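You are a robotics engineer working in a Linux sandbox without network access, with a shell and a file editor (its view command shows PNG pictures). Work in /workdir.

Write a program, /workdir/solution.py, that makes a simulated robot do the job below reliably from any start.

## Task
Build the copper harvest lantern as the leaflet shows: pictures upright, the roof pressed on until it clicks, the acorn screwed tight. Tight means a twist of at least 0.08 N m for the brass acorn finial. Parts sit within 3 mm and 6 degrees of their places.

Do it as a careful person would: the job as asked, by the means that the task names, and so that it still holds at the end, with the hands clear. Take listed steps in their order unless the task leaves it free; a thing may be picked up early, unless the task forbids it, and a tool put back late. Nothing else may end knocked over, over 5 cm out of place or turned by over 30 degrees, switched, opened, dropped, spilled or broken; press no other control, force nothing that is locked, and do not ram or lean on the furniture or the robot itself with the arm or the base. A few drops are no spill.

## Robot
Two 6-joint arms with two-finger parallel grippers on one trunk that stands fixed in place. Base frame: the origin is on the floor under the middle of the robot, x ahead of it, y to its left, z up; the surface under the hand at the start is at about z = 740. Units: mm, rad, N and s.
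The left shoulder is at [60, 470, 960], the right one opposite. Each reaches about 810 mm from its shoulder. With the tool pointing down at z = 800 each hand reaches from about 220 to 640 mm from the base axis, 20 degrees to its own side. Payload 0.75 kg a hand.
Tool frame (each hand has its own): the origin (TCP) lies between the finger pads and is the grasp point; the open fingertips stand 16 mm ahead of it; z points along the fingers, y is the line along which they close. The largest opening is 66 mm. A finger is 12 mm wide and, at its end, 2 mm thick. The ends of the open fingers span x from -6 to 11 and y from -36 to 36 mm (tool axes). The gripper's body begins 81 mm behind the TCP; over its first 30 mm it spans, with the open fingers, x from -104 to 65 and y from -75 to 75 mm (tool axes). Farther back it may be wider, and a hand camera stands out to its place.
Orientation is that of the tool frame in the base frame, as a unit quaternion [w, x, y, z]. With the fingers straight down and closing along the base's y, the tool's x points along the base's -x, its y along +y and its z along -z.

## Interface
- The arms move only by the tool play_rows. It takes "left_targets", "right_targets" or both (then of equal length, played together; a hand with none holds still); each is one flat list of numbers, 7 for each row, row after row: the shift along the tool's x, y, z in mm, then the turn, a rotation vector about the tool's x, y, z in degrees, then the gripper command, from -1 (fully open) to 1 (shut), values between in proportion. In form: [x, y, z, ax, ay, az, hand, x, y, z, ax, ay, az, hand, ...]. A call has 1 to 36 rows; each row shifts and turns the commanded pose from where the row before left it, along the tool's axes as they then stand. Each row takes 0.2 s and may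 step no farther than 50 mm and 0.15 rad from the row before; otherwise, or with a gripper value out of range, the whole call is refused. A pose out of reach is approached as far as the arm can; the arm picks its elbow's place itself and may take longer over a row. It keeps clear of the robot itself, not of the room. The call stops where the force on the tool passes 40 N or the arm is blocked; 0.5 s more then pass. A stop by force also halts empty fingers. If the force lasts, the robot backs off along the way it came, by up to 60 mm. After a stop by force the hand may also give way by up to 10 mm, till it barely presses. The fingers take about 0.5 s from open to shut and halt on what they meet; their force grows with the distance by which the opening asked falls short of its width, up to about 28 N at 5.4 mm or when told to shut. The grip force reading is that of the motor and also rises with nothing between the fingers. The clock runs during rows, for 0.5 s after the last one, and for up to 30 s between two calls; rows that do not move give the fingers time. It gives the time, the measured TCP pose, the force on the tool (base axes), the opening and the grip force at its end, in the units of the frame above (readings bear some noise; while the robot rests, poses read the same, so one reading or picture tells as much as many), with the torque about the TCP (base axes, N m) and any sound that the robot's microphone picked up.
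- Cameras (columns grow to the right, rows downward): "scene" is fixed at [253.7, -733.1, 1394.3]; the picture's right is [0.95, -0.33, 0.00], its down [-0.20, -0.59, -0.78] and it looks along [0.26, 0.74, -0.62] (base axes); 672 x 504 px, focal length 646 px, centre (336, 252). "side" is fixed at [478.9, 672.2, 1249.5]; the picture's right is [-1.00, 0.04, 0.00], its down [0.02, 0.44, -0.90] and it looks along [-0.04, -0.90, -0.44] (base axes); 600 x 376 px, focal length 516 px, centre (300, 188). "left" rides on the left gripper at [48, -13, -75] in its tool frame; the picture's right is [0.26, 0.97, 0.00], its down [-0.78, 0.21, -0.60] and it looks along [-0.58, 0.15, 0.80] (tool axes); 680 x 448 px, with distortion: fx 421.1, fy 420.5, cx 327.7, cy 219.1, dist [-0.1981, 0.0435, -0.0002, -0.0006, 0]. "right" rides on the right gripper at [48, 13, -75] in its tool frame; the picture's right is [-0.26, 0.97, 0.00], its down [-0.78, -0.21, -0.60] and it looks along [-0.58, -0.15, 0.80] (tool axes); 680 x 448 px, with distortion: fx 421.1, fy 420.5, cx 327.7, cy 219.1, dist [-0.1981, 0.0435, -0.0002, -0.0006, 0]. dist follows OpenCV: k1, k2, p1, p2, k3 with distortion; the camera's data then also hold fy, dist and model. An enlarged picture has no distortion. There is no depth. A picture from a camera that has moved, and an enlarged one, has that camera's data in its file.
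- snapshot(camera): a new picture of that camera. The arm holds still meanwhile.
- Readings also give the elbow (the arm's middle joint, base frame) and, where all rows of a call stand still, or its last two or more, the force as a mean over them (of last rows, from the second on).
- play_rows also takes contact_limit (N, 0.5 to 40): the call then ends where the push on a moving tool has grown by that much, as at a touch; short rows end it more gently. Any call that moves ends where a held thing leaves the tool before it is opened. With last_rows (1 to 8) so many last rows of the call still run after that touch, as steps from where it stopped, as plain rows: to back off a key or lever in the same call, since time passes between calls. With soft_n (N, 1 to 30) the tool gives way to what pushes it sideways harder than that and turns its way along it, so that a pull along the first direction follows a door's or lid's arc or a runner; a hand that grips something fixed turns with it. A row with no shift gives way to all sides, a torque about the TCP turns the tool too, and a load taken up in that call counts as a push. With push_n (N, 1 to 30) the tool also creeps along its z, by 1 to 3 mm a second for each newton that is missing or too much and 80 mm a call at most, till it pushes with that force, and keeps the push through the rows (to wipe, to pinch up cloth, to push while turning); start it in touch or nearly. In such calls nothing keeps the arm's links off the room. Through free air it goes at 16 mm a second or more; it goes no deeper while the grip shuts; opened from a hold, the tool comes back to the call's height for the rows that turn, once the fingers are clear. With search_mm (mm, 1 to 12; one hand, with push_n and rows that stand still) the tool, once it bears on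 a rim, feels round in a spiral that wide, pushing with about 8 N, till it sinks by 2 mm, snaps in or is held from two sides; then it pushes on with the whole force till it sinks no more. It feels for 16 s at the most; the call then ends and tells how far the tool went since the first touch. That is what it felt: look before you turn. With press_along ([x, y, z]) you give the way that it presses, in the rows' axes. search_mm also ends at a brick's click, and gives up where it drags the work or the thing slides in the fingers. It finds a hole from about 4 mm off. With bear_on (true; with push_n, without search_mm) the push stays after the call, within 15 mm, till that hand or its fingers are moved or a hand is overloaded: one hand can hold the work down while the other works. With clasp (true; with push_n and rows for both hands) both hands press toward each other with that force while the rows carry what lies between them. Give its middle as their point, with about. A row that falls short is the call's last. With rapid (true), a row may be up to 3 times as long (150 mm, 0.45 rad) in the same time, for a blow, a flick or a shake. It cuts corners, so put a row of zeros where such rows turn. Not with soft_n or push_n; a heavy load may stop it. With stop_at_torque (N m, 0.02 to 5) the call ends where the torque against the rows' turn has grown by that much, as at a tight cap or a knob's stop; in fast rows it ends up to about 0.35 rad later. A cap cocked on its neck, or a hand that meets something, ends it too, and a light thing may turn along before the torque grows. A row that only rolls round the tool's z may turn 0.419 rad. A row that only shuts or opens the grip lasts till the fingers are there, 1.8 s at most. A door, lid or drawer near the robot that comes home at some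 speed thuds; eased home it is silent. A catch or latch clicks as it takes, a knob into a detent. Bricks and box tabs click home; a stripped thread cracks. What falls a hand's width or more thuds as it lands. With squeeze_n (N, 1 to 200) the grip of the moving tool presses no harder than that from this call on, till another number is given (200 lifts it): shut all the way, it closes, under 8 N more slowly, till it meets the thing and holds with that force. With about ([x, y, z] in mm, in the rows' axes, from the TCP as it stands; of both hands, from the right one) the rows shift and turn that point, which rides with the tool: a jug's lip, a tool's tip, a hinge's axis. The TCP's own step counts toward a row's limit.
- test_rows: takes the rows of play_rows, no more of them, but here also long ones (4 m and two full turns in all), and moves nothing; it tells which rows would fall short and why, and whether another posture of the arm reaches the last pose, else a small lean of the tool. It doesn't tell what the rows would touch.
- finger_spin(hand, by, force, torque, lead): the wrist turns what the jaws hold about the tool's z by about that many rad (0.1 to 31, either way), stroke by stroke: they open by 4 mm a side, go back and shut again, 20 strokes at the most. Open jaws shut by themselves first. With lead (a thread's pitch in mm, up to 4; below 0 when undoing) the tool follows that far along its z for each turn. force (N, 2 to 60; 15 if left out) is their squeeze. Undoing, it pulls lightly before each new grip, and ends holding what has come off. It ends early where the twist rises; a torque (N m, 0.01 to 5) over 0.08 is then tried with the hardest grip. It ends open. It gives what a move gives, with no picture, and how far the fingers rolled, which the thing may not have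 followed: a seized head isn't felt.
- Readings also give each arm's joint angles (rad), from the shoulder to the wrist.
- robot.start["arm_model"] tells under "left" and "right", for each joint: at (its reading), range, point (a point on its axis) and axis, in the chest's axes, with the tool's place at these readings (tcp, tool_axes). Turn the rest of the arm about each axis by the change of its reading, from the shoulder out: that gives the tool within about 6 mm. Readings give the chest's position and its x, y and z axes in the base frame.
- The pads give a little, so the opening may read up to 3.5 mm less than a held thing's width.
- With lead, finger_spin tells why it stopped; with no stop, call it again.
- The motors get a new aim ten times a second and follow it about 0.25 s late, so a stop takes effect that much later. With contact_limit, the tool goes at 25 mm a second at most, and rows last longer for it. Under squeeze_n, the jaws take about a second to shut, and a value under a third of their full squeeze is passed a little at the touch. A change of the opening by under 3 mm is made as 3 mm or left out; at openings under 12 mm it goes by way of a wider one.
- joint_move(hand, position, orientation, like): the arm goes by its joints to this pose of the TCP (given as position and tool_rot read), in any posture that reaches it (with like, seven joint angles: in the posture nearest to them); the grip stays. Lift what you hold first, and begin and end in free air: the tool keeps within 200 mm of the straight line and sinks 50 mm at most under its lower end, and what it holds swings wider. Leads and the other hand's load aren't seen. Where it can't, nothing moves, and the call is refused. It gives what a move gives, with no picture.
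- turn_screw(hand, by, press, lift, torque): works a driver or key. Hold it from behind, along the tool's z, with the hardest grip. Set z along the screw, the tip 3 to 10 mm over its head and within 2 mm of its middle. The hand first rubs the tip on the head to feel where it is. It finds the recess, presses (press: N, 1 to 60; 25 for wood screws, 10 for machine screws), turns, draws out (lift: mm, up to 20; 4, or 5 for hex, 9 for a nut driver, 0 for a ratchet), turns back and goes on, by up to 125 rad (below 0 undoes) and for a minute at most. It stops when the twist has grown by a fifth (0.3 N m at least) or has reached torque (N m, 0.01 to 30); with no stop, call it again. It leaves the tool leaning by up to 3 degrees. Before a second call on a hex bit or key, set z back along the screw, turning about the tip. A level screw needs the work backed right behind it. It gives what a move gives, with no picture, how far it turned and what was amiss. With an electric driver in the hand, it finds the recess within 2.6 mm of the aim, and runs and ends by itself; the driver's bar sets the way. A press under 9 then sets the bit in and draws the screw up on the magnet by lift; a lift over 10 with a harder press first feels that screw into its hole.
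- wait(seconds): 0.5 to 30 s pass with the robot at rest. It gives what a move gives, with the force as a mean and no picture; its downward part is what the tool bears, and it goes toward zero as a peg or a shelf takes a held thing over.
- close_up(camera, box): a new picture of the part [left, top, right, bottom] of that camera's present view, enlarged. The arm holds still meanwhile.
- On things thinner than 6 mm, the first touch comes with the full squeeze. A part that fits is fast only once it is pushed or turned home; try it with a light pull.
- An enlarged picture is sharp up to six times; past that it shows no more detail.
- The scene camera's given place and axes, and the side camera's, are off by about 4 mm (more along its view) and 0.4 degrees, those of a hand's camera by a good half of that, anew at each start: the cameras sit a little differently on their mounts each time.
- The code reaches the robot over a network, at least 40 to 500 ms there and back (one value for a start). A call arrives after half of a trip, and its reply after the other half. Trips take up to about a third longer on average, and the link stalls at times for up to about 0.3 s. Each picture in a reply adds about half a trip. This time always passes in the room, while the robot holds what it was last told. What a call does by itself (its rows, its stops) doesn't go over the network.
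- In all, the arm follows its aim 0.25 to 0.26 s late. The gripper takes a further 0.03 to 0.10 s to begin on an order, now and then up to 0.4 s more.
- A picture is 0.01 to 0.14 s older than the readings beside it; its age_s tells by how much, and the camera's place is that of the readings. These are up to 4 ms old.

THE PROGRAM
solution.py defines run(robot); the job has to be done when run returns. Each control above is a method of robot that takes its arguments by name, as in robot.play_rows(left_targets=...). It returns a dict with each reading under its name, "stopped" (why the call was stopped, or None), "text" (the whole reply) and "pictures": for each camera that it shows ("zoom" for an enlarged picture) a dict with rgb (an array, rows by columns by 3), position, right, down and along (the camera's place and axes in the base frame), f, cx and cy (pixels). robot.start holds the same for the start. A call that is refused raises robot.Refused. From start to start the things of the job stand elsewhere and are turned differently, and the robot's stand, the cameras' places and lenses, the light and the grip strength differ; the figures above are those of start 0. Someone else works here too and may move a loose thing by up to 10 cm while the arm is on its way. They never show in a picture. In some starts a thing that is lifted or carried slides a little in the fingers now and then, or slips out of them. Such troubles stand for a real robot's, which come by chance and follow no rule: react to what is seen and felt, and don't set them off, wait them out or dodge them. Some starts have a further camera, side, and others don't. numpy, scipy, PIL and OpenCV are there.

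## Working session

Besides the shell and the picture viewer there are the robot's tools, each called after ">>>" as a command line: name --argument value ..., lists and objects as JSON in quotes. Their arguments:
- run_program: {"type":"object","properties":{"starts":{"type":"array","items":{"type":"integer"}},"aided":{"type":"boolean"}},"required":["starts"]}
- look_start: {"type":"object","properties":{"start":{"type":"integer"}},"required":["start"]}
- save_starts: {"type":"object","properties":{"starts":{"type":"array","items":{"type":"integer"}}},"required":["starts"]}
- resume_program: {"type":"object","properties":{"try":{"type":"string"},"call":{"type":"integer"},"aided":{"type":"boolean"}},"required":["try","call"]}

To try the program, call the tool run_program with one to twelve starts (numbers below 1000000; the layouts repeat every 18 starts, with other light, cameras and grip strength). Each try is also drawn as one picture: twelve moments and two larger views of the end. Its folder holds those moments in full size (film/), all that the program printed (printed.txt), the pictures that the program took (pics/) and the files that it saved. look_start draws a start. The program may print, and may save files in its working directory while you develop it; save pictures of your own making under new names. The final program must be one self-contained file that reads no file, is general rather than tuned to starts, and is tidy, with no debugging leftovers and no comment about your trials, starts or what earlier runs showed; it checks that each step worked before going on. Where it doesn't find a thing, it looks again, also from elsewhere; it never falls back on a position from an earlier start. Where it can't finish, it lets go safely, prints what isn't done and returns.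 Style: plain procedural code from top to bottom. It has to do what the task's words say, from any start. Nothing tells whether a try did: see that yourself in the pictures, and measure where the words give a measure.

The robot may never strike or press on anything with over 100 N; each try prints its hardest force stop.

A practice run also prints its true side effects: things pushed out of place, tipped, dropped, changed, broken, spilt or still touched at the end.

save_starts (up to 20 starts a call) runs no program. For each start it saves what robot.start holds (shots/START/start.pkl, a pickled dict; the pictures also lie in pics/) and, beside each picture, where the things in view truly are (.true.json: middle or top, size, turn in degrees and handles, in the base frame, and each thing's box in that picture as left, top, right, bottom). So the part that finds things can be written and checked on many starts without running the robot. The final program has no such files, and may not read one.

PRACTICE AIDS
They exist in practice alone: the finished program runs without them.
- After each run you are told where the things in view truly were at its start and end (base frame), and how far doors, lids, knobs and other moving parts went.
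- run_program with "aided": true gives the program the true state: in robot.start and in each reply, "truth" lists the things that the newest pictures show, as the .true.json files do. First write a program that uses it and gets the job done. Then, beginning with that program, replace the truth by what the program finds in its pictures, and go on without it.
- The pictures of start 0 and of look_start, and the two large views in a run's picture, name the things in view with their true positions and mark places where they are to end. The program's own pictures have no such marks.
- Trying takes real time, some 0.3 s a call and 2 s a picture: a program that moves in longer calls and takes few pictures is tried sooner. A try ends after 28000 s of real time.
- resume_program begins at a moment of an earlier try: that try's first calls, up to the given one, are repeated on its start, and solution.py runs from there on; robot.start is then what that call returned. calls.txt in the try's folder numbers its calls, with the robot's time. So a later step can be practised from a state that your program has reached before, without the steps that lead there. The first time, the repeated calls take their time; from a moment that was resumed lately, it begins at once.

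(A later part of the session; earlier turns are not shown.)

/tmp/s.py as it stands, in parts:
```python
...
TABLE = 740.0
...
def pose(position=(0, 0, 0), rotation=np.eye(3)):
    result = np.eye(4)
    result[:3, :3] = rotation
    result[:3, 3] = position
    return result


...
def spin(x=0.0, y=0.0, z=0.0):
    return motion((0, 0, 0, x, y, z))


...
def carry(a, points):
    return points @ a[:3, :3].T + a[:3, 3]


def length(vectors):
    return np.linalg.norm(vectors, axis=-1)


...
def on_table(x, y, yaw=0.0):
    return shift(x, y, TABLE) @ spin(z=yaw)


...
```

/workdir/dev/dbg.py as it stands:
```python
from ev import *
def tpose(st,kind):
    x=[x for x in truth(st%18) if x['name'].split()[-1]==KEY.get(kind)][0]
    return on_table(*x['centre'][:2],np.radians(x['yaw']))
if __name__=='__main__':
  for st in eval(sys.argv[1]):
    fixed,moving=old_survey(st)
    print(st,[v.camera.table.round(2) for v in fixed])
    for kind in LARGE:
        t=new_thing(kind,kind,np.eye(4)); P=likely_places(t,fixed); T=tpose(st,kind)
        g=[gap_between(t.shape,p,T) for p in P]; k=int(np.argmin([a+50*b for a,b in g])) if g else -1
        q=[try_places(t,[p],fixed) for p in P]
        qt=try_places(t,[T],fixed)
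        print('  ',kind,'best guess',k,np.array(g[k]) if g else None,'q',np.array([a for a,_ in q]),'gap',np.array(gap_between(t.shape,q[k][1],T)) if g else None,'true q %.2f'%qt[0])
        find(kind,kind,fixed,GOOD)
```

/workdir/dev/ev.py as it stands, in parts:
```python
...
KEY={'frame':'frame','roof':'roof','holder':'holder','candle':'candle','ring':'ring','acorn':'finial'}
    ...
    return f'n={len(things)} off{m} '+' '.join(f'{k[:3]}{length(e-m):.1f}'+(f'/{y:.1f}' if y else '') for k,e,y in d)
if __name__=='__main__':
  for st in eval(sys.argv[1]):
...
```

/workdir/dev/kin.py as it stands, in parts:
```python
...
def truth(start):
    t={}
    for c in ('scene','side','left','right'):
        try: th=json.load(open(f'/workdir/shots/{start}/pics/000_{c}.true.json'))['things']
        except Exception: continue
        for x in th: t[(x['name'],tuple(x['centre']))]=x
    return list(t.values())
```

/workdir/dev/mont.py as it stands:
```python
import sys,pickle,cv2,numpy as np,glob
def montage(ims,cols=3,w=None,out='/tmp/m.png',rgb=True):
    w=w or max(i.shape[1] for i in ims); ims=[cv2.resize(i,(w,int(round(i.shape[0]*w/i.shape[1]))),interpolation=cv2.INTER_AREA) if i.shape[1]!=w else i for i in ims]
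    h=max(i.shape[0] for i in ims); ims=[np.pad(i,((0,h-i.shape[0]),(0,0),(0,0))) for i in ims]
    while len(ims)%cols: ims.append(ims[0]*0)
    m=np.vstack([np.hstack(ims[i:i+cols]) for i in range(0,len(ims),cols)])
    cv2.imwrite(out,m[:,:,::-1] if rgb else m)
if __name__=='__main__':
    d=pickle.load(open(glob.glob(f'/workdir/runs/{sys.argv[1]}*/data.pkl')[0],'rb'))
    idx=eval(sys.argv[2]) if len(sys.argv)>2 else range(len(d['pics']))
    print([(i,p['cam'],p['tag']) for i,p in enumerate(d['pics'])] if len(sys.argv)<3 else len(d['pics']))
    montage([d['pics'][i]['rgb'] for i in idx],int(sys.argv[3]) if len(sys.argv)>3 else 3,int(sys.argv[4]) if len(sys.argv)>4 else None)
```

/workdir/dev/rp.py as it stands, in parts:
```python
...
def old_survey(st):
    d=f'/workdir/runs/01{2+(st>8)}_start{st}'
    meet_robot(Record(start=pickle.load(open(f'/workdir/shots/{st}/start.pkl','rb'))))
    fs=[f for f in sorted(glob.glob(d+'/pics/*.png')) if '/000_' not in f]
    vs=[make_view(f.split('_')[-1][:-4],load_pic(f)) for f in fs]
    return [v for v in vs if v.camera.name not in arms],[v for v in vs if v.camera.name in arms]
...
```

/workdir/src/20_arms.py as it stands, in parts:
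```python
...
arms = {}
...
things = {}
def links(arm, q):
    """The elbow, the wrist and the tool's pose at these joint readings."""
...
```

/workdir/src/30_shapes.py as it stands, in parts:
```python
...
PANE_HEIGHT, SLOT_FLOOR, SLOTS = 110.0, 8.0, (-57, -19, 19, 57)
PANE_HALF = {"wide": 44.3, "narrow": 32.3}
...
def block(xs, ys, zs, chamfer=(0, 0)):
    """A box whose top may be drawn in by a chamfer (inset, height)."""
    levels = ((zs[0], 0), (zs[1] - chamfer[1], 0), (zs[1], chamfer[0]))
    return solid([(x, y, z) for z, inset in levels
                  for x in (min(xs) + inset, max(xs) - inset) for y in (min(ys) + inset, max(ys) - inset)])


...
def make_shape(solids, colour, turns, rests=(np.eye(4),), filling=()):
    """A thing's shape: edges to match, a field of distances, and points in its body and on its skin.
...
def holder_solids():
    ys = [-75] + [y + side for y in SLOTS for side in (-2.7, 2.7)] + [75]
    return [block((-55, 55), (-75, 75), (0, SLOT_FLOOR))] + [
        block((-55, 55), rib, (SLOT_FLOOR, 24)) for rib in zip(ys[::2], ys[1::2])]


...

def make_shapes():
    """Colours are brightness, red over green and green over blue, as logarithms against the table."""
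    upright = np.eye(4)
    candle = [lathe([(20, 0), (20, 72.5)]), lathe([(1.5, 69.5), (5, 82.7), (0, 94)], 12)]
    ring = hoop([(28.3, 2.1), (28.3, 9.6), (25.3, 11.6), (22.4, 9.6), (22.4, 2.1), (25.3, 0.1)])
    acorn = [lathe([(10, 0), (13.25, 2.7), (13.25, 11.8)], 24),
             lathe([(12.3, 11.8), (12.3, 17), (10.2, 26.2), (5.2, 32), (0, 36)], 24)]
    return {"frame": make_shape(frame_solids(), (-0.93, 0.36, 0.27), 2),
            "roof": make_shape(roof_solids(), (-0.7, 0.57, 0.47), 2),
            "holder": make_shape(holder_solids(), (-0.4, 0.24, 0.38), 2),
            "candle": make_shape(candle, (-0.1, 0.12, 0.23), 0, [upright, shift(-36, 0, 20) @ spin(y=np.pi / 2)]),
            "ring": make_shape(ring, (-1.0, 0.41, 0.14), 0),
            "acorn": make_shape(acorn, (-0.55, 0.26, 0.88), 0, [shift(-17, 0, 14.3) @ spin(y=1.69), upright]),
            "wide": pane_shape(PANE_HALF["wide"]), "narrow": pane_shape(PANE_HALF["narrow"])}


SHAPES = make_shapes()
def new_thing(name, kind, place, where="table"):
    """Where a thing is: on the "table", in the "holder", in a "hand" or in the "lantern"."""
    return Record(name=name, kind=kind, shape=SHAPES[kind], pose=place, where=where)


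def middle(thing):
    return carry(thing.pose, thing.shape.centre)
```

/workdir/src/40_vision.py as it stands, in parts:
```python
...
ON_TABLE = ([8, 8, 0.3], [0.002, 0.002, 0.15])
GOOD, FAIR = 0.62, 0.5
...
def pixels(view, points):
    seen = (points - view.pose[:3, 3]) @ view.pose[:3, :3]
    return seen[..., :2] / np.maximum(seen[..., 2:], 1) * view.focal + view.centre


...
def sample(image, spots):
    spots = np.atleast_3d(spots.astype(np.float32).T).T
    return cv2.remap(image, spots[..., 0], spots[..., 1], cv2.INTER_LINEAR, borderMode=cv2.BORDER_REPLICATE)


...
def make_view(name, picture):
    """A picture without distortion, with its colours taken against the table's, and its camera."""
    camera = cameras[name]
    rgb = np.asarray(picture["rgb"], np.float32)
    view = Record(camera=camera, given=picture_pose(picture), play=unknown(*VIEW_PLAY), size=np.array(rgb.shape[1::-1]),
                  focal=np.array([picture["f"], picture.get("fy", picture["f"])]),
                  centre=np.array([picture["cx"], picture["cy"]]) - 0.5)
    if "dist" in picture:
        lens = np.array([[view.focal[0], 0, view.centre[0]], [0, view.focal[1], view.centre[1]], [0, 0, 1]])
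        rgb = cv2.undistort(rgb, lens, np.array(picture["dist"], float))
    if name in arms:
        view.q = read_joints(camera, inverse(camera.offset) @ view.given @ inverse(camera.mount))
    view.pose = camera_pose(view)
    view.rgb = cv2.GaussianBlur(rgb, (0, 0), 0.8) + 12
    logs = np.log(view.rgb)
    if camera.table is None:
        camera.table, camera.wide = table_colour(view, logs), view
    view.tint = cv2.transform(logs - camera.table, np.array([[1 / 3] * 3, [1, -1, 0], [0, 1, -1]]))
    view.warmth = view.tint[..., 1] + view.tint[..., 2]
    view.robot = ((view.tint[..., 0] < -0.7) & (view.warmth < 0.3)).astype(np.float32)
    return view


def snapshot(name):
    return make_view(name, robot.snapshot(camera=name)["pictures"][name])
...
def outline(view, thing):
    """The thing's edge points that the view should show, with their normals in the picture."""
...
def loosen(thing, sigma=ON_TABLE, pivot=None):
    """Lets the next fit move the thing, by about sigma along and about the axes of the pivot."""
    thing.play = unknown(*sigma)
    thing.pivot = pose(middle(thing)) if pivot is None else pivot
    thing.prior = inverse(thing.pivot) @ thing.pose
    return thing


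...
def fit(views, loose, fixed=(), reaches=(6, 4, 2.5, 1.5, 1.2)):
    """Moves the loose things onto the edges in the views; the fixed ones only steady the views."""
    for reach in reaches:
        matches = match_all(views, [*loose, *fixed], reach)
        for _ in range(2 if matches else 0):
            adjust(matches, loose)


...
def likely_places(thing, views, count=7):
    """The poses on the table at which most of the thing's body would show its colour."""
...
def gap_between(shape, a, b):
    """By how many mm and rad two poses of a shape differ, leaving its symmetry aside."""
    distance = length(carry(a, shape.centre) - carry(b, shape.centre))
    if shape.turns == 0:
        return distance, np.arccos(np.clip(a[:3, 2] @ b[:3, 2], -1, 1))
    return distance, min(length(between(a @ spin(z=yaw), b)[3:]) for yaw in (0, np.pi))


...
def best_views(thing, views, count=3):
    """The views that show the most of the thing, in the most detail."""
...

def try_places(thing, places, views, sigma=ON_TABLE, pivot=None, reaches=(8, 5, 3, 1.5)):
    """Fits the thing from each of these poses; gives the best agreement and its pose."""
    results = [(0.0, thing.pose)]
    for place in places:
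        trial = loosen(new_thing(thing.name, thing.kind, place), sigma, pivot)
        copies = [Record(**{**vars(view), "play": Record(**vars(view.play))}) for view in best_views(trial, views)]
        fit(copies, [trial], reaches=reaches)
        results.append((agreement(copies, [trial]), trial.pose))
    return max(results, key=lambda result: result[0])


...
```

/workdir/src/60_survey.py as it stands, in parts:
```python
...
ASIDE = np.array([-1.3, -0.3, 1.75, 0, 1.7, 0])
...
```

```bash
cd /workdir/dev; python3 - <<'E'
from kin import truth
for st in (1,14,17): print([(x['name'],x['centre'],x['yaw']) for x in truth(st)])
E
grep -n "def truth" -A12 kin.py; cat lay.py | head -30
```

```text
[('copper lantern frame', [458.0, 52.0, 804.0], -42.0), ('slim flameless candle', [276.0, 93.0, 787.0], -42.0), ('red berry ring', [551.0, 213.0, 746.0], 6.0), ('wide pumpkin pane', [588.0, -102.0, 803.0], -81.0), ('wide pumpkin pane', [513.0, -113.0, 803.0], -81.0), ('narrow leaf pane', [550.0, -107.0, 803.0], -81.0), ('narrow leaf pane', [475.0, -119.0, 803.0], -81.0), ('copper lantern roof', [536.0, 405.0, 772.0], -162.0), ('brass acorn finial', [579.0, 22.0, 752.0], 39.0)]
[('copper lantern frame', [313.0, -72.0, 804.0], 141.0), ('slim flameless candle', [633.0, 304.0, 787.0], -134.0), ('red berry ring', [492.0, 293.0, 746.0], 152.0), ('wide pumpkin pane', [558.0, -236.0, 803.0], -119.0), ('wide pumpkin pane', [492.0, -200.0, 803.0], -119.0), ('narrow leaf pane', [525.0, -218.0, 803.0], -119.0), ('narrow leaf pane', [458.0, -181.0, 803.0], -119.0), ('copper lantern roof', [514.0, 91.0, 772.0], -142.0), ('brass acorn finial', [407.0, 154.0, 752.0], -147.0)]
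[('copper lantern frame', [409.0, 48.0, 804.0], -67.0), ('slim flameless candle', [581.0, -10.0, 787.0], 112.0), ('red berry ring', [357.0, 366.0, 746.0], -91.0), ('wide pumpkin pane', [636.0, -117.0, 803.0], -67.0), ('wide pumpkin pane', [565.0, -146.0, 803.0], -67.0), ('narrow leaf pane', [600.0, -131.0, 803.0], -67.0), ('narrow leaf pane', [530.0, -160.0, 803.0], -67.0), ('copper lantern roof', [593.0, 282.0, 772.0], -39.0), ('brass acorn finial', [596.0, 115.0, 752.0], -169.0)]
37:def truth(start):
38-    t={}
39-    for c in ('scene','side','left','right'):
40-        try: th=json.load(open(f'/workdir/shots/{start}/pics/000_{c}.true.json'))['things']
41-        except Exception: continue
42-        for x in th: t[(x['name'],tuple(x['centre']))]=x
43-    return list(t.values())
from kin import *
import cv2
ims=[]
for st in range(18):
    im=np.full((330,560,3),255,np.uint8); s=.5
    px=lambda p:(int(280-p[1]*s),int(330-(p[0]-150)*s))
    for h in SH:
        cv2.circle(im,px(SH[h]),int(590*s),(200,200,200),1)
    line=[]
    for t in truth(st):
        n=t['name']; c=np.array(t['centre']); R=Rz(np.radians(t['yaw'])); a,b,_=np.array(t['size'])/2
        col=(0,0,200) if 'frame' in n else (0,140,255) if 'roof' in n else (0,160,0) if 'holder' in n else (200,0,0) if 'candle' in n else (200,0,200) if 'ring' in n else (0,180,180) if 'acorn' in n else (0,0,0)
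        if any(k in n for k in('candle','ring','acorn')): cv2.circle(im,px(c),int(a*s),col,2)
        else: cv2.polylines(im,[np.array([px(c+R@[i*a,j*b,0]) for i,j in((1,1),(1,-1),(-1,-1),(-1,1))])],True,col,1 if 'pane' in n and 'holder' not in n else 2)
        if 'pane' not in n or 'holder' in n: line.append(f"{n.split()[-1]}({c[0]:.0f},{c[1]:.0f},{t['yaw']:.0f})")
    cv2.putText(im,str(st),(5,25),0,.8,(0,0,0),2); cv2.rectangle(im,(0,0),(559,329),(0,0,0),1); ims.append(im); print(st,' '.join(sorted(line)))
from mont import montage
montage(ims,3,rgb=False)
```

```bash
cd /workdir/dev; python3 - <<'E'
s=open('kin.py').read()
s=s.replace("    return list(t.values())","""    t=list(t.values()); p=[x for x in t if x['name'].endswith(' pane')]
    if not any(x['name'].endswith('holder') for x in t) and len(p)==4:
        c=np.mean([x['centre'] for x in p],0); t.append({'name':'pane holder','centre':[c[0],c[1],752],'yaw':p[0]['yaw'],'size':[110,150,24]})
    return t""")
open('kin.py','w').write(s)
E
python3 dbg.py "[1,3,5,6,7,8,9,11,12,13]"
```

```text
1 [array([5.1 , 5.17, 5.21], dtype=float32), array([5.16, 5.23, 5.26], dtype=float32)]
   frame best guess 0 [8.25 0.14] q [0.32 0.35 0.22 0.21 0.23 0.32 0.3 ] gap [5.16 0.13] true q 0.58
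   roof best guess 0 [4.12 0.03] q [0.68 0.3  0.33 0.24 0.27 0.26 0.23] gap [4.09 0.  ] true q 0.68
   holder best guess 0 [6.27 0.16] q [0.35 0.25 0.28 0.27 0.29 0.31 0.3 ] gap [5.03 0.13] true q 0.41
3 [array([5.2 , 5.25, 5.28], dtype=float32), array([5.18, 5.2 , 5.23], dtype=float32)]
   frame best guess 0 [14.32  0.07] q [0.71 0.37 0.56 0.33 0.3  0.25 0.3 ] gap [7.1 0. ] true q 0.71
   roof best guess 1 [9.85 0.26] q [0.62 0.7  0.44 0.32 0.49 0.18 0.27] gap [13.06  0.09] true q 0.64
   holder best guess 0 [20.51  0.02] q [0.54 0.29 0.34 0.3  0.25 0.43 0.16] gap [17.77  0.  ] true q 0.65
5 [array([5.02, 5.08, 5.11], dtype=float32), array([5.2 , 5.25, 5.28], dtype=float32)]
   frame best guess 0 [1.41 0.03] q [0.78 0.31 0.25 0.27 0.33 0.21 0.28] gap [3.38 0.  ] true q 0.78
   roof best guess 1 [6.4 0.3] q [0.36 0.7  0.26 0.32 0.28 0.33 0.58] gap [2.93 0.07] true q 0.93
   holder best guess 1 [10.2   0.09] q [0.22 0.59 0.38 0.18 0.3  0.16 0.17] gap [15.27  0.  ] true q 0.80
6 [array([5.17, 5.19, 5.21], dtype=float32), array([5.21, 5.25, 5.3 ], dtype=float32)]
   frame best guess 0 [11.4   0.07] q [0.83 0.23 0.36 0.31 0.17 0.2  0.19] gap [9.04 0.01] true q 0.47
   roof best guess 0 [4.12 0.14] q [0.97 0.21 0.16 0.15 0.39 0.32 0.27] gap [3.85 0.01] true q 0.71
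   holder best guess 0 [15.26  0.05] q [0.32 0.31 0.23 0.25 0.3  0.17 0.31] gap [10.    0.01] true q 0.40
7 [array([5.12, 5.18, 5.22], dtype=float32), array([5.19, 5.22, 5.26], dtype=float32)]
   frame best guess 0 [5.83 0.1 ] q [0.73 0.25 0.25 0.18 0.4  0.29 0.29] gap [0.88 0.01] true q 0.80
   roof best guess 0 [4.47 0.12] q [0.59 0.25 0.24 0.31 0.24 0.2  0.26] gap [1.42 0.01] true q 0.60
   holder best guess 0 [15.3  0.1] q [0.44 0.22 0.32 0.23 0.26 0.17 0.2 ] gap [15.  0.] true q 0.63
8 [array([5.17, 5.23, 5.29], dtype=float32), array([5.18, 5.22, 5.24], dtype=float32)]
   frame best guess 0 [8.06 0.17] q [0.32 0.17 0.29 0.27 0.18 0.17 0.31] gap [5.1  0.16] true q 0.58
   roof best guess 0 [5.39 0.1 ] q [0.94 0.21 0.17 0.3  0.22 0.27 0.13] gap [4.45 0.01] true q 0.66
   holder best guess 0 [14.71  0.03] q [0.33 0.25 0.27 0.26 0.3  0.23 0.25] gap [15.82  0.01] true q 0.55
9 [array([5.25, 5.29, 5.32], dtype=float32), array([5.15, 5.19, 5.19], dtype=float32)]
   frame best guess 0 [8.06 0.03] q [0.95 0.46 0.35 0.27 0.36 0.16 0.3 ] gap [9.76 0.  ] true q 0.83
   roof best guess 0 [11.18  0.21] q [0.58 0.32 0.19 0.2  0.41 0.21 0.15] gap [9.15 0.07] true q 0.79
   holder best guess 0 [18.38  0.09] q [0.33 0.17 0.28 0.37 0.25 0.28 0.18] gap [22.03  0.01] true q 0.47
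11 [array([5.18, 5.21, 5.21], dtype=float32), array([5.19, 5.17, 5.16], dtype=float32)]
   frame best guess 0 [10.82  0.23] q [0.27 0.21 0.2  0.33 0.19 0.13 0.13] gap [10.    0.14] true q 0.62
   roof best guess 0 [15.03  0.16] q [0.74 0.37 0.19 0.16 0.17 0.32 0.23] gap [12.03  0.  ] true q 0.66
   holder best guess 0 [12.17  0.05] q [0.59 0.18 0.19 0.15 0.12 0.17 0.14] gap [11.78  0.01] true q 0.48
12 [array([5.13, 5.17, 5.19], dtype=float32), array([5.27, 5.3 , 5.29], dtype=float32)]
   frame best guess 0 [12.    0.12] q [0.39 0.16 0.19 0.24 0.16 0.18 0.31] gap [10.01  0.08] true q 0.76
   roof best guess 0 [7.81 0.3 ] q [0.92 0.92 0.2  0.42 0.27 0.47 0.25] gap [9.39 0.01] true q 0.89
   holder best guess 0 [6.08 0.05] q [0.63 0.41 0.2  0.18 0.25 0.18 0.2 ] gap [5.81 0.01] true q 0.63
13 [array([5.23, 5.29, 5.3 ], dtype=float32), array([5.1 , 5.14, 5.16], dtype=float32)]
   frame best guess 0 [10.05  0.12] q [0.33 0.23 0.15 0.37 0.35 0.29 0.2 ] gap [5.99 0.12] true q 0.60
   roof best guess 0 [11.4   0.14] q [0.66 0.22 0.25 0.2  0.19 0.23 0.16] gap [10.62  0.01] true q 0.73
   holder best guess 0 [2.24 0.02] q [0.65 0.49 0.21 0.23 0.19 0.21 0.27] gap [0.81 0.01] true q 0.66
```

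```bash
cd /workdir/dev; python3 - <<'E'
from rp import *
ims=[]
for st in range(18):
    fixed,moving=old_survey(st)
    print(st,[(v.camera.name,v.pose[:3,3].round(),v.focal[0].round(),v.size) for v in fixed])
    ims+=[v.rgb.clip(0,255).astype(np.uint8) for v in fixed]
for a in arms.values(): print(links(a,ASIDE))
montage(ims,8,240)
E
```

```text
0 [('scene', array([ 254., -733., 1394.]), np.float64(646.0), array([672, 504])), ('side', array([ 479.,  672., 1250.]), np.float64(516.0), array([600, 376]))]
1 [('scene', array([ 125., -809., 1667.]), np.float64(475.0), array([672, 504])), ('side', array([ 701.,  906., 1101.]), np.float64(486.0), array([600, 376]))]
2 [('scene', array([ 278., -975., 1494.]), np.float64(692.0), array([672, 504])), ('side', array([ -22., 1097., 1288.]), np.float64(516.0), array([600, 376]))]
3 [('scene', array([ -179., -1013.,  1932.]), np.float64(692.0), array([672, 504])), ('side', array([   21., -1220.,  1077.]), np.float64(516.0), array([600, 376]))]
4 [('scene', array([ 262.,  430., 1633.]), np.float64(558.0), array([672, 504])), ('side', array([ 100., 1062., 1301.]), np.float64(516.0), array([600, 376]))]
5 [('scene', array([ 154., -948., 1554.]), np.float64(692.0), array([672, 504])), ('side', array([-269.,  961., 1368.]), np.float64(516.0), array([600, 376]))]
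6 [('scene', array([ 417.,  708., 1498.]), np.float64(666.0), array([672, 504])), ('side', array([-217., -554., 1174.]), np.float64(516.0), array([600, 376]))]
7 [('scene', array([  30., -608., 1807.]), np.float64(692.0), array([672, 504])), ('side', array([-481., -572., 1363.]), np.float64(516.0), array([600, 376]))]
8 [('scene', array([-228.,  459., 1984.]), np.float64(692.0), array([672, 504])), ('side', array([   7.,  803., 1082.]), np.float64(516.0), array([600, 376]))]
9 [('scene', array([ 295.,  825., 1356.]), np.float64(594.0), array([672, 504])), ('side', array([  27., 1582., 1391.]), np.float64(516.0), array([600, 376]))]
10 [('scene', array([  19., -392., 1522.]), np.float64(637.0), array([672, 504])), ('side', array([ 211.,  832., 1257.]), np.float64(499.0), array([600, 376]))]
11 [('scene', array([ 204., -579., 1382.]), np.float64(692.0), array([672, 504])), ('side', array([ 104.,  830., 1218.]), np.float64(516.0), array([600, 376]))]
12 [('scene', array([ -55.,  860., 1346.]), np.float64(646.0), array([672, 504])), ('side', array([-249., -275., 1259.]), np.float64(516.0), array([600, 376]))]
13 [('scene', array([ 677., -812., 1736.]), np.float64(692.0), array([672, 504])), ('side', array([ 204.,  846., 1152.]), np.float64(516.0), array([600, 376]))]
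14 [('scene', array([  17., -844., 1675.]), np.float64(511.0), array([672, 504])), ('side', array([ 208.,  810., 1193.]), np.float64(492.0), array([600, 376]))]
15 [('scene', array([ 191.,  898., 1417.]), np.float64(603.0), array([672, 504])), ('side', array([ 264., -645., 1248.]), np.float64(516.0), array([600, 376]))]
16 [('scene', array([ 190., -662., 1426.]), np.float64(692.0), array([672, 504])), ('side', array([ 166.,  860., 1068.]), np.float64(516.0), array([600, 376]))]
17 [('scene', array([ 127., -718., 1771.]), np.float64(692.0), array([672, 504])), ('side', array([  -14., -1046.,  1286.]), np.float64(516.0), array([600, 376]))]
(array([  51.5 ,  439.39, 1264.2 ]), array([ 131.17,  726.35, 1300.35]), array([[  -0.27,   -0.96,   -0.  ,  130.72],
       [  -0.96,    0.27,   -0.01,  724.73],
       [   0.01,    0.  ,   -1.  , 1100.6 ],
       [   0.  ,    0.  ,    0.  ,    1.  ]]))
(array([  51.5 , -439.39, 1264.2 ]), array([ 131.17, -726.35, 1300.35]), array([[  -0.27,    0.96,   -0.  ,  130.72],
       [   0.96,    0.27,    0.01, -724.73],
       [   0.01,    0.  ,   -1.  , 1100.6 ],
       [   0.  ,    0.  ,    0.  ,    1.  ]]))
```

View /tmp/m.png

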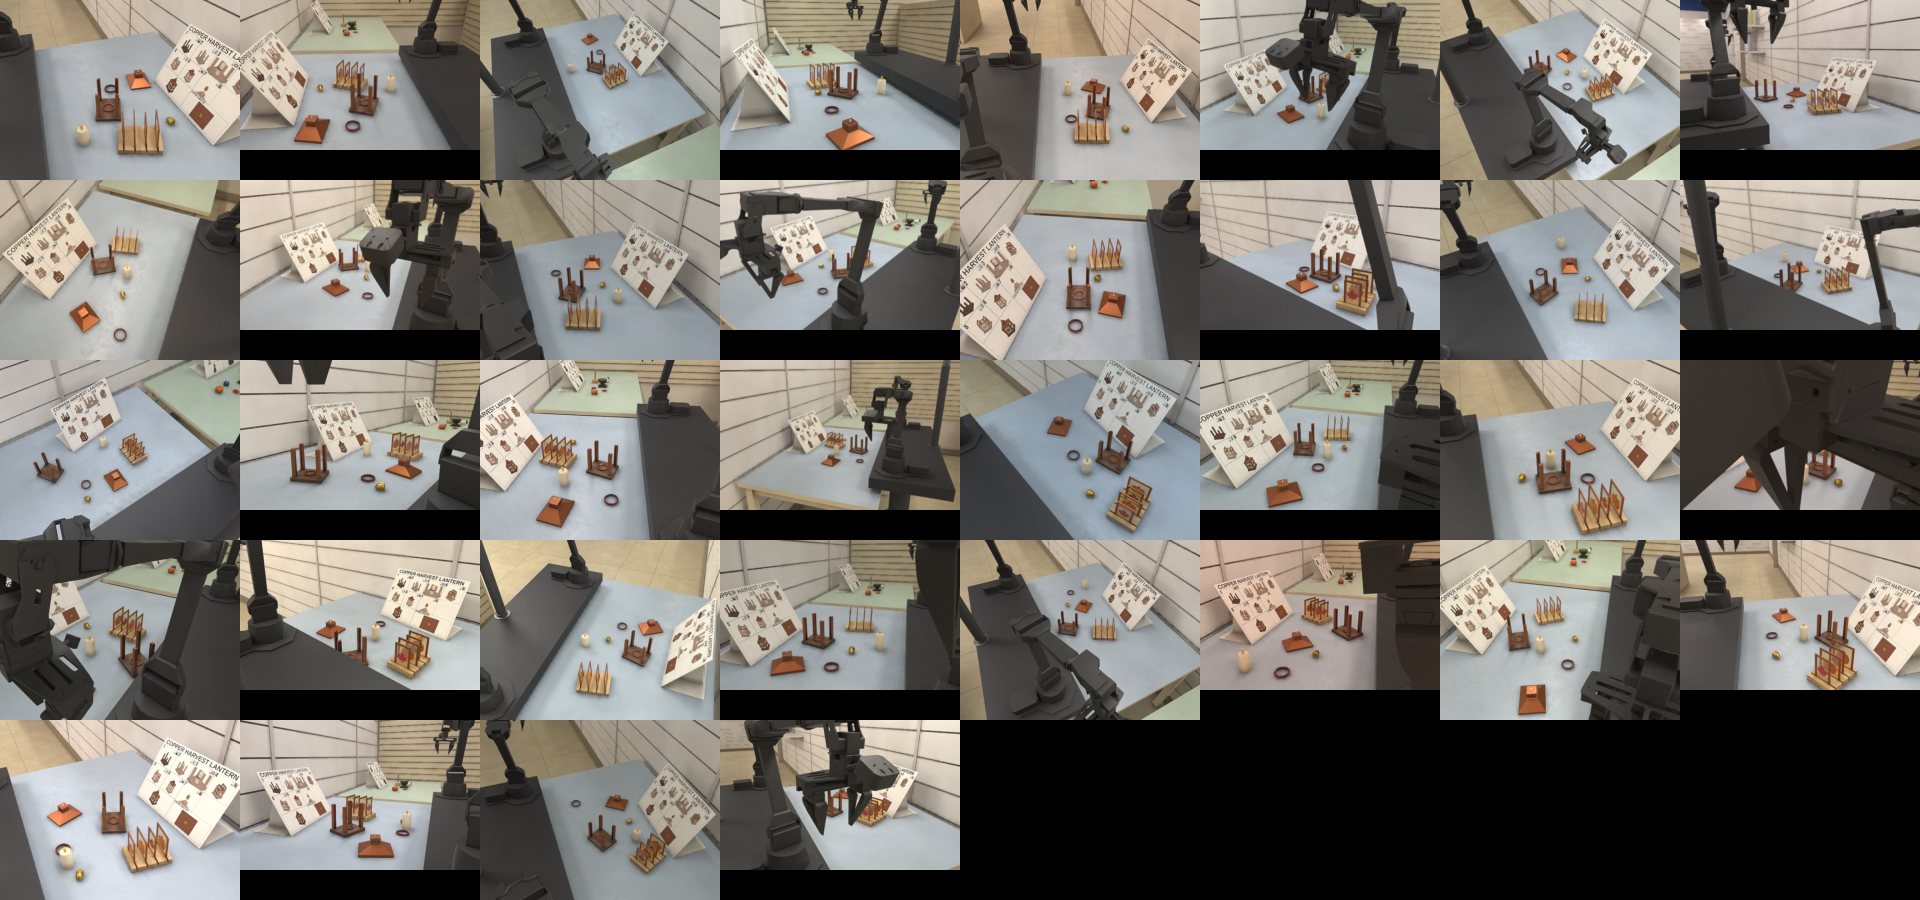

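```bash
cd /workdir; python3 - <<'E'
s=open('src/40_vision.py').read()
s=s.replace('''    view.robot = ((view.tint[..., 0] < -0.7) & (view.warmth < 0.3)).astype(np.float32)
''','''    view.robot = ((view.tint[..., 0] < -0.7) & (view.warmth < 0.3)).astype(np.float32)
    blur = max(1.2, 1.8 * view.focal[0] / length(view.pose[:3, 3] - (420, 0, TABLE)))
    cooling = -blur * np.dstack(np.gradient(cv2.GaussianBlur(view.warmth * (1 - view.robot), (0, 0), blur))[::-1])
    view.cooling = (cooling / (length(cooling)[..., None] + 0.05)).astype(np.float32)
''')
s=s.replace('''def try_places(thing, places, views, sigma=ON_TABLE, pivot=None, reaches=(8, 5, 3, 1.5)):
    """Fits the thing from each of these poses; gives the best agreement and its pose."""
    results = [(0.0, thing.pose)]
    for place in places:
        trial = loosen(new_thing(thing.name, thing.kind, place), sigma, pivot)
        copies = [Record(**{**vars(view), "play": Record(**vars(view.play))}) for view in best_views(trial, views)]
        fit(copies, [trial], reaches=reaches)
''','''def outer_edges(view, thing, most=150):
    """An even sample of the thing's outer edge points in the room, and their normals in the view."""
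    found = outline(view, thing)
    chance = found.weight * found.outer
    keep = np.random.default_rng(0).random(len(chance)) < chance * most / max(most, chance.sum())
    return carry(thing.pose, found.points[keep]), found.normals[keep]


def nudge(thing, views, step):
    """Shifts and turns a thing on the table to where its warm colour ends along its outline."""
    centre, shifts = middle(thing), step * np.array(list(product(range(-4, 5), range(-4, 5), [0])))
    upright_round = thing.shape.turns == 0 and thing.pose[2, 2] > 0.9
    yaws = np.zeros(1) if upright_round else np.arange(-4, 5) * min(0.13, step / thing.shape.radius * 1.5)
    scores = np.zeros((len(yaws), len(shifts))) - 0.001 * length(shifts) - 0.01 * np.abs(yaws)[:, None]
    for view in views:
        points, normals = outer_edges(view, thing)
        for k, yaw in enumerate(yaws if len(points) > 4 else []):
            moved = carry(spin(z=yaw), points - centre) + centre + shifts[:, None]
            scores[k] += (sample(view.cooling, pixels(view, moved)) * normals).sum((1, 2))
    k, i = np.unravel_index(scores.argmax(), scores.shape)
    thing.pose = pose(centre + shifts[i]) @ spin(z=yaws[k]) @ pose(-centre) @ thing.pose


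def try_places(thing, places, views, sigma=ON_TABLE, pivot=None, reaches=(4, 3, 2, 1.5)):
    """Fits the thing from each of these poses; gives the best agreement and its pose."""
    results = [(0.0, thing.pose)]
    for place in places:
        trial = new_thing(thing.name, thing.kind, place)
        copies = [Record(**{**vars(view), "play": Record(**vars(view.play))}) for view in best_views(trial, views)]
        for step in (3.5, 1.5) if pivot is None else ():
            nudge(trial, copies, step)
        fit(copies, [loosen(trial, sigma, pivot)], reaches=reaches)
''')
open('src/40_vision.py','w').write(s)

s=open('src/30_shapes.py').read()
s=s.replace('''def make_shapes():''','''def loaded_holder():
    """A stand-in for the holder while its panes are not known yet: narrow and wide ones in turn."""
    panes = [block((-half, half), (y - 1.8, y + 1.8), (SLOT_FLOOR, SLOT_FLOOR + PANE_HEIGHT))
             for y, half in zip(SLOTS, 2 * sorted(PANE_HALF.values()))]
    return make_shape(holder_solids() + panes, (-0.5, 0.33, 0.4), 1)


def make_shapes():''')
s=s.replace('''0.24, 0.38), 2),
''','''0.24, 0.38), 2), "loaded holder": loaded_holder(),
''')
open('src/30_shapes.py','w').write(s)
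s=open('src/40_vision.py').read()
s=s.replace("for yaw in (0, np.pi))","for yaw in (0, np.pi)[:shape.turns])")
open('src/40_vision.py','w').write(s)
E
cd dev; cat > dbg.py <<'E'
from ev import *
KEY['loaded holder']='holder'
def tpose(st,kind):
    x=[x for x in truth(st%18) if x['name'].split()[-1]==KEY.get(kind)][0]
    return on_table(*x['centre'][:2],np.radians(x['yaw']))
if __name__=='__main__':
  for st in eval(sys.argv[1]):
    fixed,moving=old_survey(st); t0=time.time()
    for v in fixed:
      things.clear(); out=f'{st} {v.camera.name[:2]}'
      for kind in ('frame','loaded holder','roof'):
        t=new_thing(kind,kind,np.eye(4)); P=likely_places(t,[v]); T=tpose(st,kind)
        q=[try_places(t,[p],[v]) for p in P]
        g=[gap_between(SHAPES[kind.split()[-1]],p,T) for _,p in q]; good=[a<22 and b<.06 for a,b in g]
        out+=f" | {kind[:4]} ok {max([a for (a,_),k in zip(q,good) if k],default=0):.2f} (#{good.index(True) if any(good) else '-'}) bad {max([a for (a,_),k in zip(q,good) if not k],default=0):.2f}"
        if q and max(a for a,_ in q)>GOOD: t.pose=max(q,key=lambda r:r[0])[1]; things[kind]=t
      print(out,round(time.time()-t0),flush=True)
E
(python3 dbg.py "range(0,9)" > /tmp/a.txt &  python3 dbg.py "range(9,18)" > /tmp/b.txt; wait); cat /tmp/a.txt /tmp/b.txt
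```

```text
0 sc | fram ok 0.94 (#0) bad 0.20 | load ok 0.60 (#0) bad 0.24 | roof ok 0.95 (#0) bad 0.35 5
0 si | fram ok 0.85 (#0) bad 0.62 | load ok 0.82 (#0) bad 0.43 | roof ok 0.96 (#0) bad 0.53 14
1 sc | fram ok 0.92 (#0) bad 0.45 | load ok 0.66 (#1) bad 0.35 | roof ok 0.96 (#0) bad 0.94 5
1 si | fram ok 0.90 (#2) bad 0.53 | load ok 0.00 (#-) bad 0.57 | roof ok 0.94 (#0) bad 0.44 15
2 sc | fram ok 0.83 (#0) bad 0.46 | load ok 0.65 (#0) bad 0.45 | roof ok 0.95 (#0) bad 0.51 9
2 si | fram ok 0.86 (#0) bad 0.51 | load ok 0.68 (#1) bad 0.38 | roof ok 0.96 (#0) bad 0.51 20
3 sc | fram ok 0.91 (#0) bad 0.56 | load ok 0.77 (#1) bad 0.45 | roof ok 0.96 (#0) bad 0.76 10
3 si | fram ok 0.95 (#6) bad 0.44 | load ok 0.83 (#3) bad 0.57 | roof ok 0.87 (#0) bad 0.66 20
4 sc | fram ok 0.96 (#0) bad 0.64 | load ok 0.75 (#0) bad 0.39 | roof ok 0.97 (#0) bad 0.53 3
4 si | fram ok 0.91 (#0) bad 0.46 | load ok 0.00 (#-) bad 0.39 | roof ok 0.96 (#0) bad 0.53 13
5 sc | fram ok 0.91 (#0) bad 0.35 | load ok 0.62 (#0) bad 0.29 | roof ok 0.95 (#0) bad 0.72 4
5 si | fram ok 0.81 (#0) bad 0.50 | load ok 0.74 (#3) bad 0.41 | roof ok 0.88 (#0) bad 0.41 14
6 sc | fram ok 0.95 (#0) bad 0.40 | load ok 0.74 (#0) bad 0.34 | roof ok 0.96 (#0) bad 0.52 6
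6 si | fram ok 0.94 (#1) bad 0.60 | load ok 0.72 (#0) bad 0.38 | roof ok 0.96 (#0) bad 0.49 16
7 sc | fram ok 0.92 (#0) bad 0.41 | load ok 0.73 (#0) bad 0.24 | roof ok 0.96 (#0) bad 0.35 3
7 si | fram ok 0.00 (#-) bad 0.46 | load ok 0.81 (#0) bad 0.41 | roof ok 0.00 (#-) bad 0.91 16
8 sc | fram ok 0.94 (#0) bad 0.45 | load ok 0.70 (#0) bad 0.49 | roof ok 0.96 (#0) bad 0.50 6
8 si | fram ok 0.95 (#1) bad 0.48 | load ok 0.54 (#3) bad 0.56 | roof ok 0.91 (#3) bad 0.63 17
9 sc | fram ok 0.95 (#0) bad 0.32 | load ok 0.58 (#2) bad 0.29 | roof ok 0.96 (#0) bad 0.34 10
9 si | fram ok 0.94 (#0) bad 0.70 | load ok 0.80 (#0) bad 0.45 | roof ok 0.96 (#0) bad 0.53 17
10 sc | fram ok 0.86 (#0) bad 0.31 | load ok 0.71 (#1) bad 0.40 | roof ok 0.96 (#0) bad 0.42 7
10 si | fram ok 0.94 (#0) bad 0.42 | load ok 0.74 (#0) bad 0.66 | roof ok 0.96 (#1) bad 0.33 16
11 sc | fram ok 0.73 (#0) bad 0.32 | load ok 0.52 (#1) bad 0.24 | roof ok 0.95 (#0) bad 0.42 10
11 si | fram ok 0.87 (#5) bad 0.50 | load ok 0.00 (#-) bad 0.29 | roof ok 0.91 (#0) bad 0.65 21
12 sc | fram ok 0.81 (#1) bad 0.31 | load ok 0.56 (#2) bad 0.36 | roof ok 0.00 (#-) bad 0.47 11
12 si | fram ok 0.00 (#-) bad 0.36 | load ok 0.73 (#0) bad 0.42 | roof ok 0.92 (#0) bad 0.59 20
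13 sc | fram ok 0.95 (#0) bad 0.34 | load ok 0.68 (#0) bad 0.34 | roof ok 0.96 (#0) bad 0.50 3
13 si | fram ok 0.91 (#0) bad 0.60 | load ok 0.85 (#0) bad 0.43 | roof ok 0.96 (#1) bad 0.34 11
14 sc | fram ok 0.91 (#0) bad 0.43 | load ok 0.78 (#0) bad 0.41 | roof ok 0.96 (#0) bad 0.45 4
14 si | fram ok 0.92 (#0) bad 0.46 | load ok 0.66 (#0) bad 0.43 | roof ok 0.96 (#0) bad 0.48 13
15 sc | fram ok 0.94 (#0) bad 0.50 | load ok 0.79 (#0) bad 0.31 | roof ok 0.96 (#0) bad 0.46 5
15 si | fram ok 0.88 (#0) bad 0.51 | load ok 0.41 (#0) bad 0.38 | roof ok 0.95 (#0) bad 0.58 15
16 sc | fram ok 0.95 (#0) bad 0.37 | load ok 0.69 (#0) bad 0.37 | roof ok 0.96 (#0) bad 0.43 7
16 si | fram ok 0.80 (#0) bad 0.62 | load ok 0.81 (#2) bad 0.46 | roof ok 0.94 (#1) bad 0.58 17
17 sc | fram ok 0.89 (#0) bad 0.47 | load ok 0.68 (#0) bad 0.33 | roof ok 0.96 (#0) bad 0.47 7
17 si | fram ok 0.83 (#1) bad 0.48 | load ok 0.76 (#0) bad 0.54 | roof ok 0.84 (#2) bad 0.61 18
```

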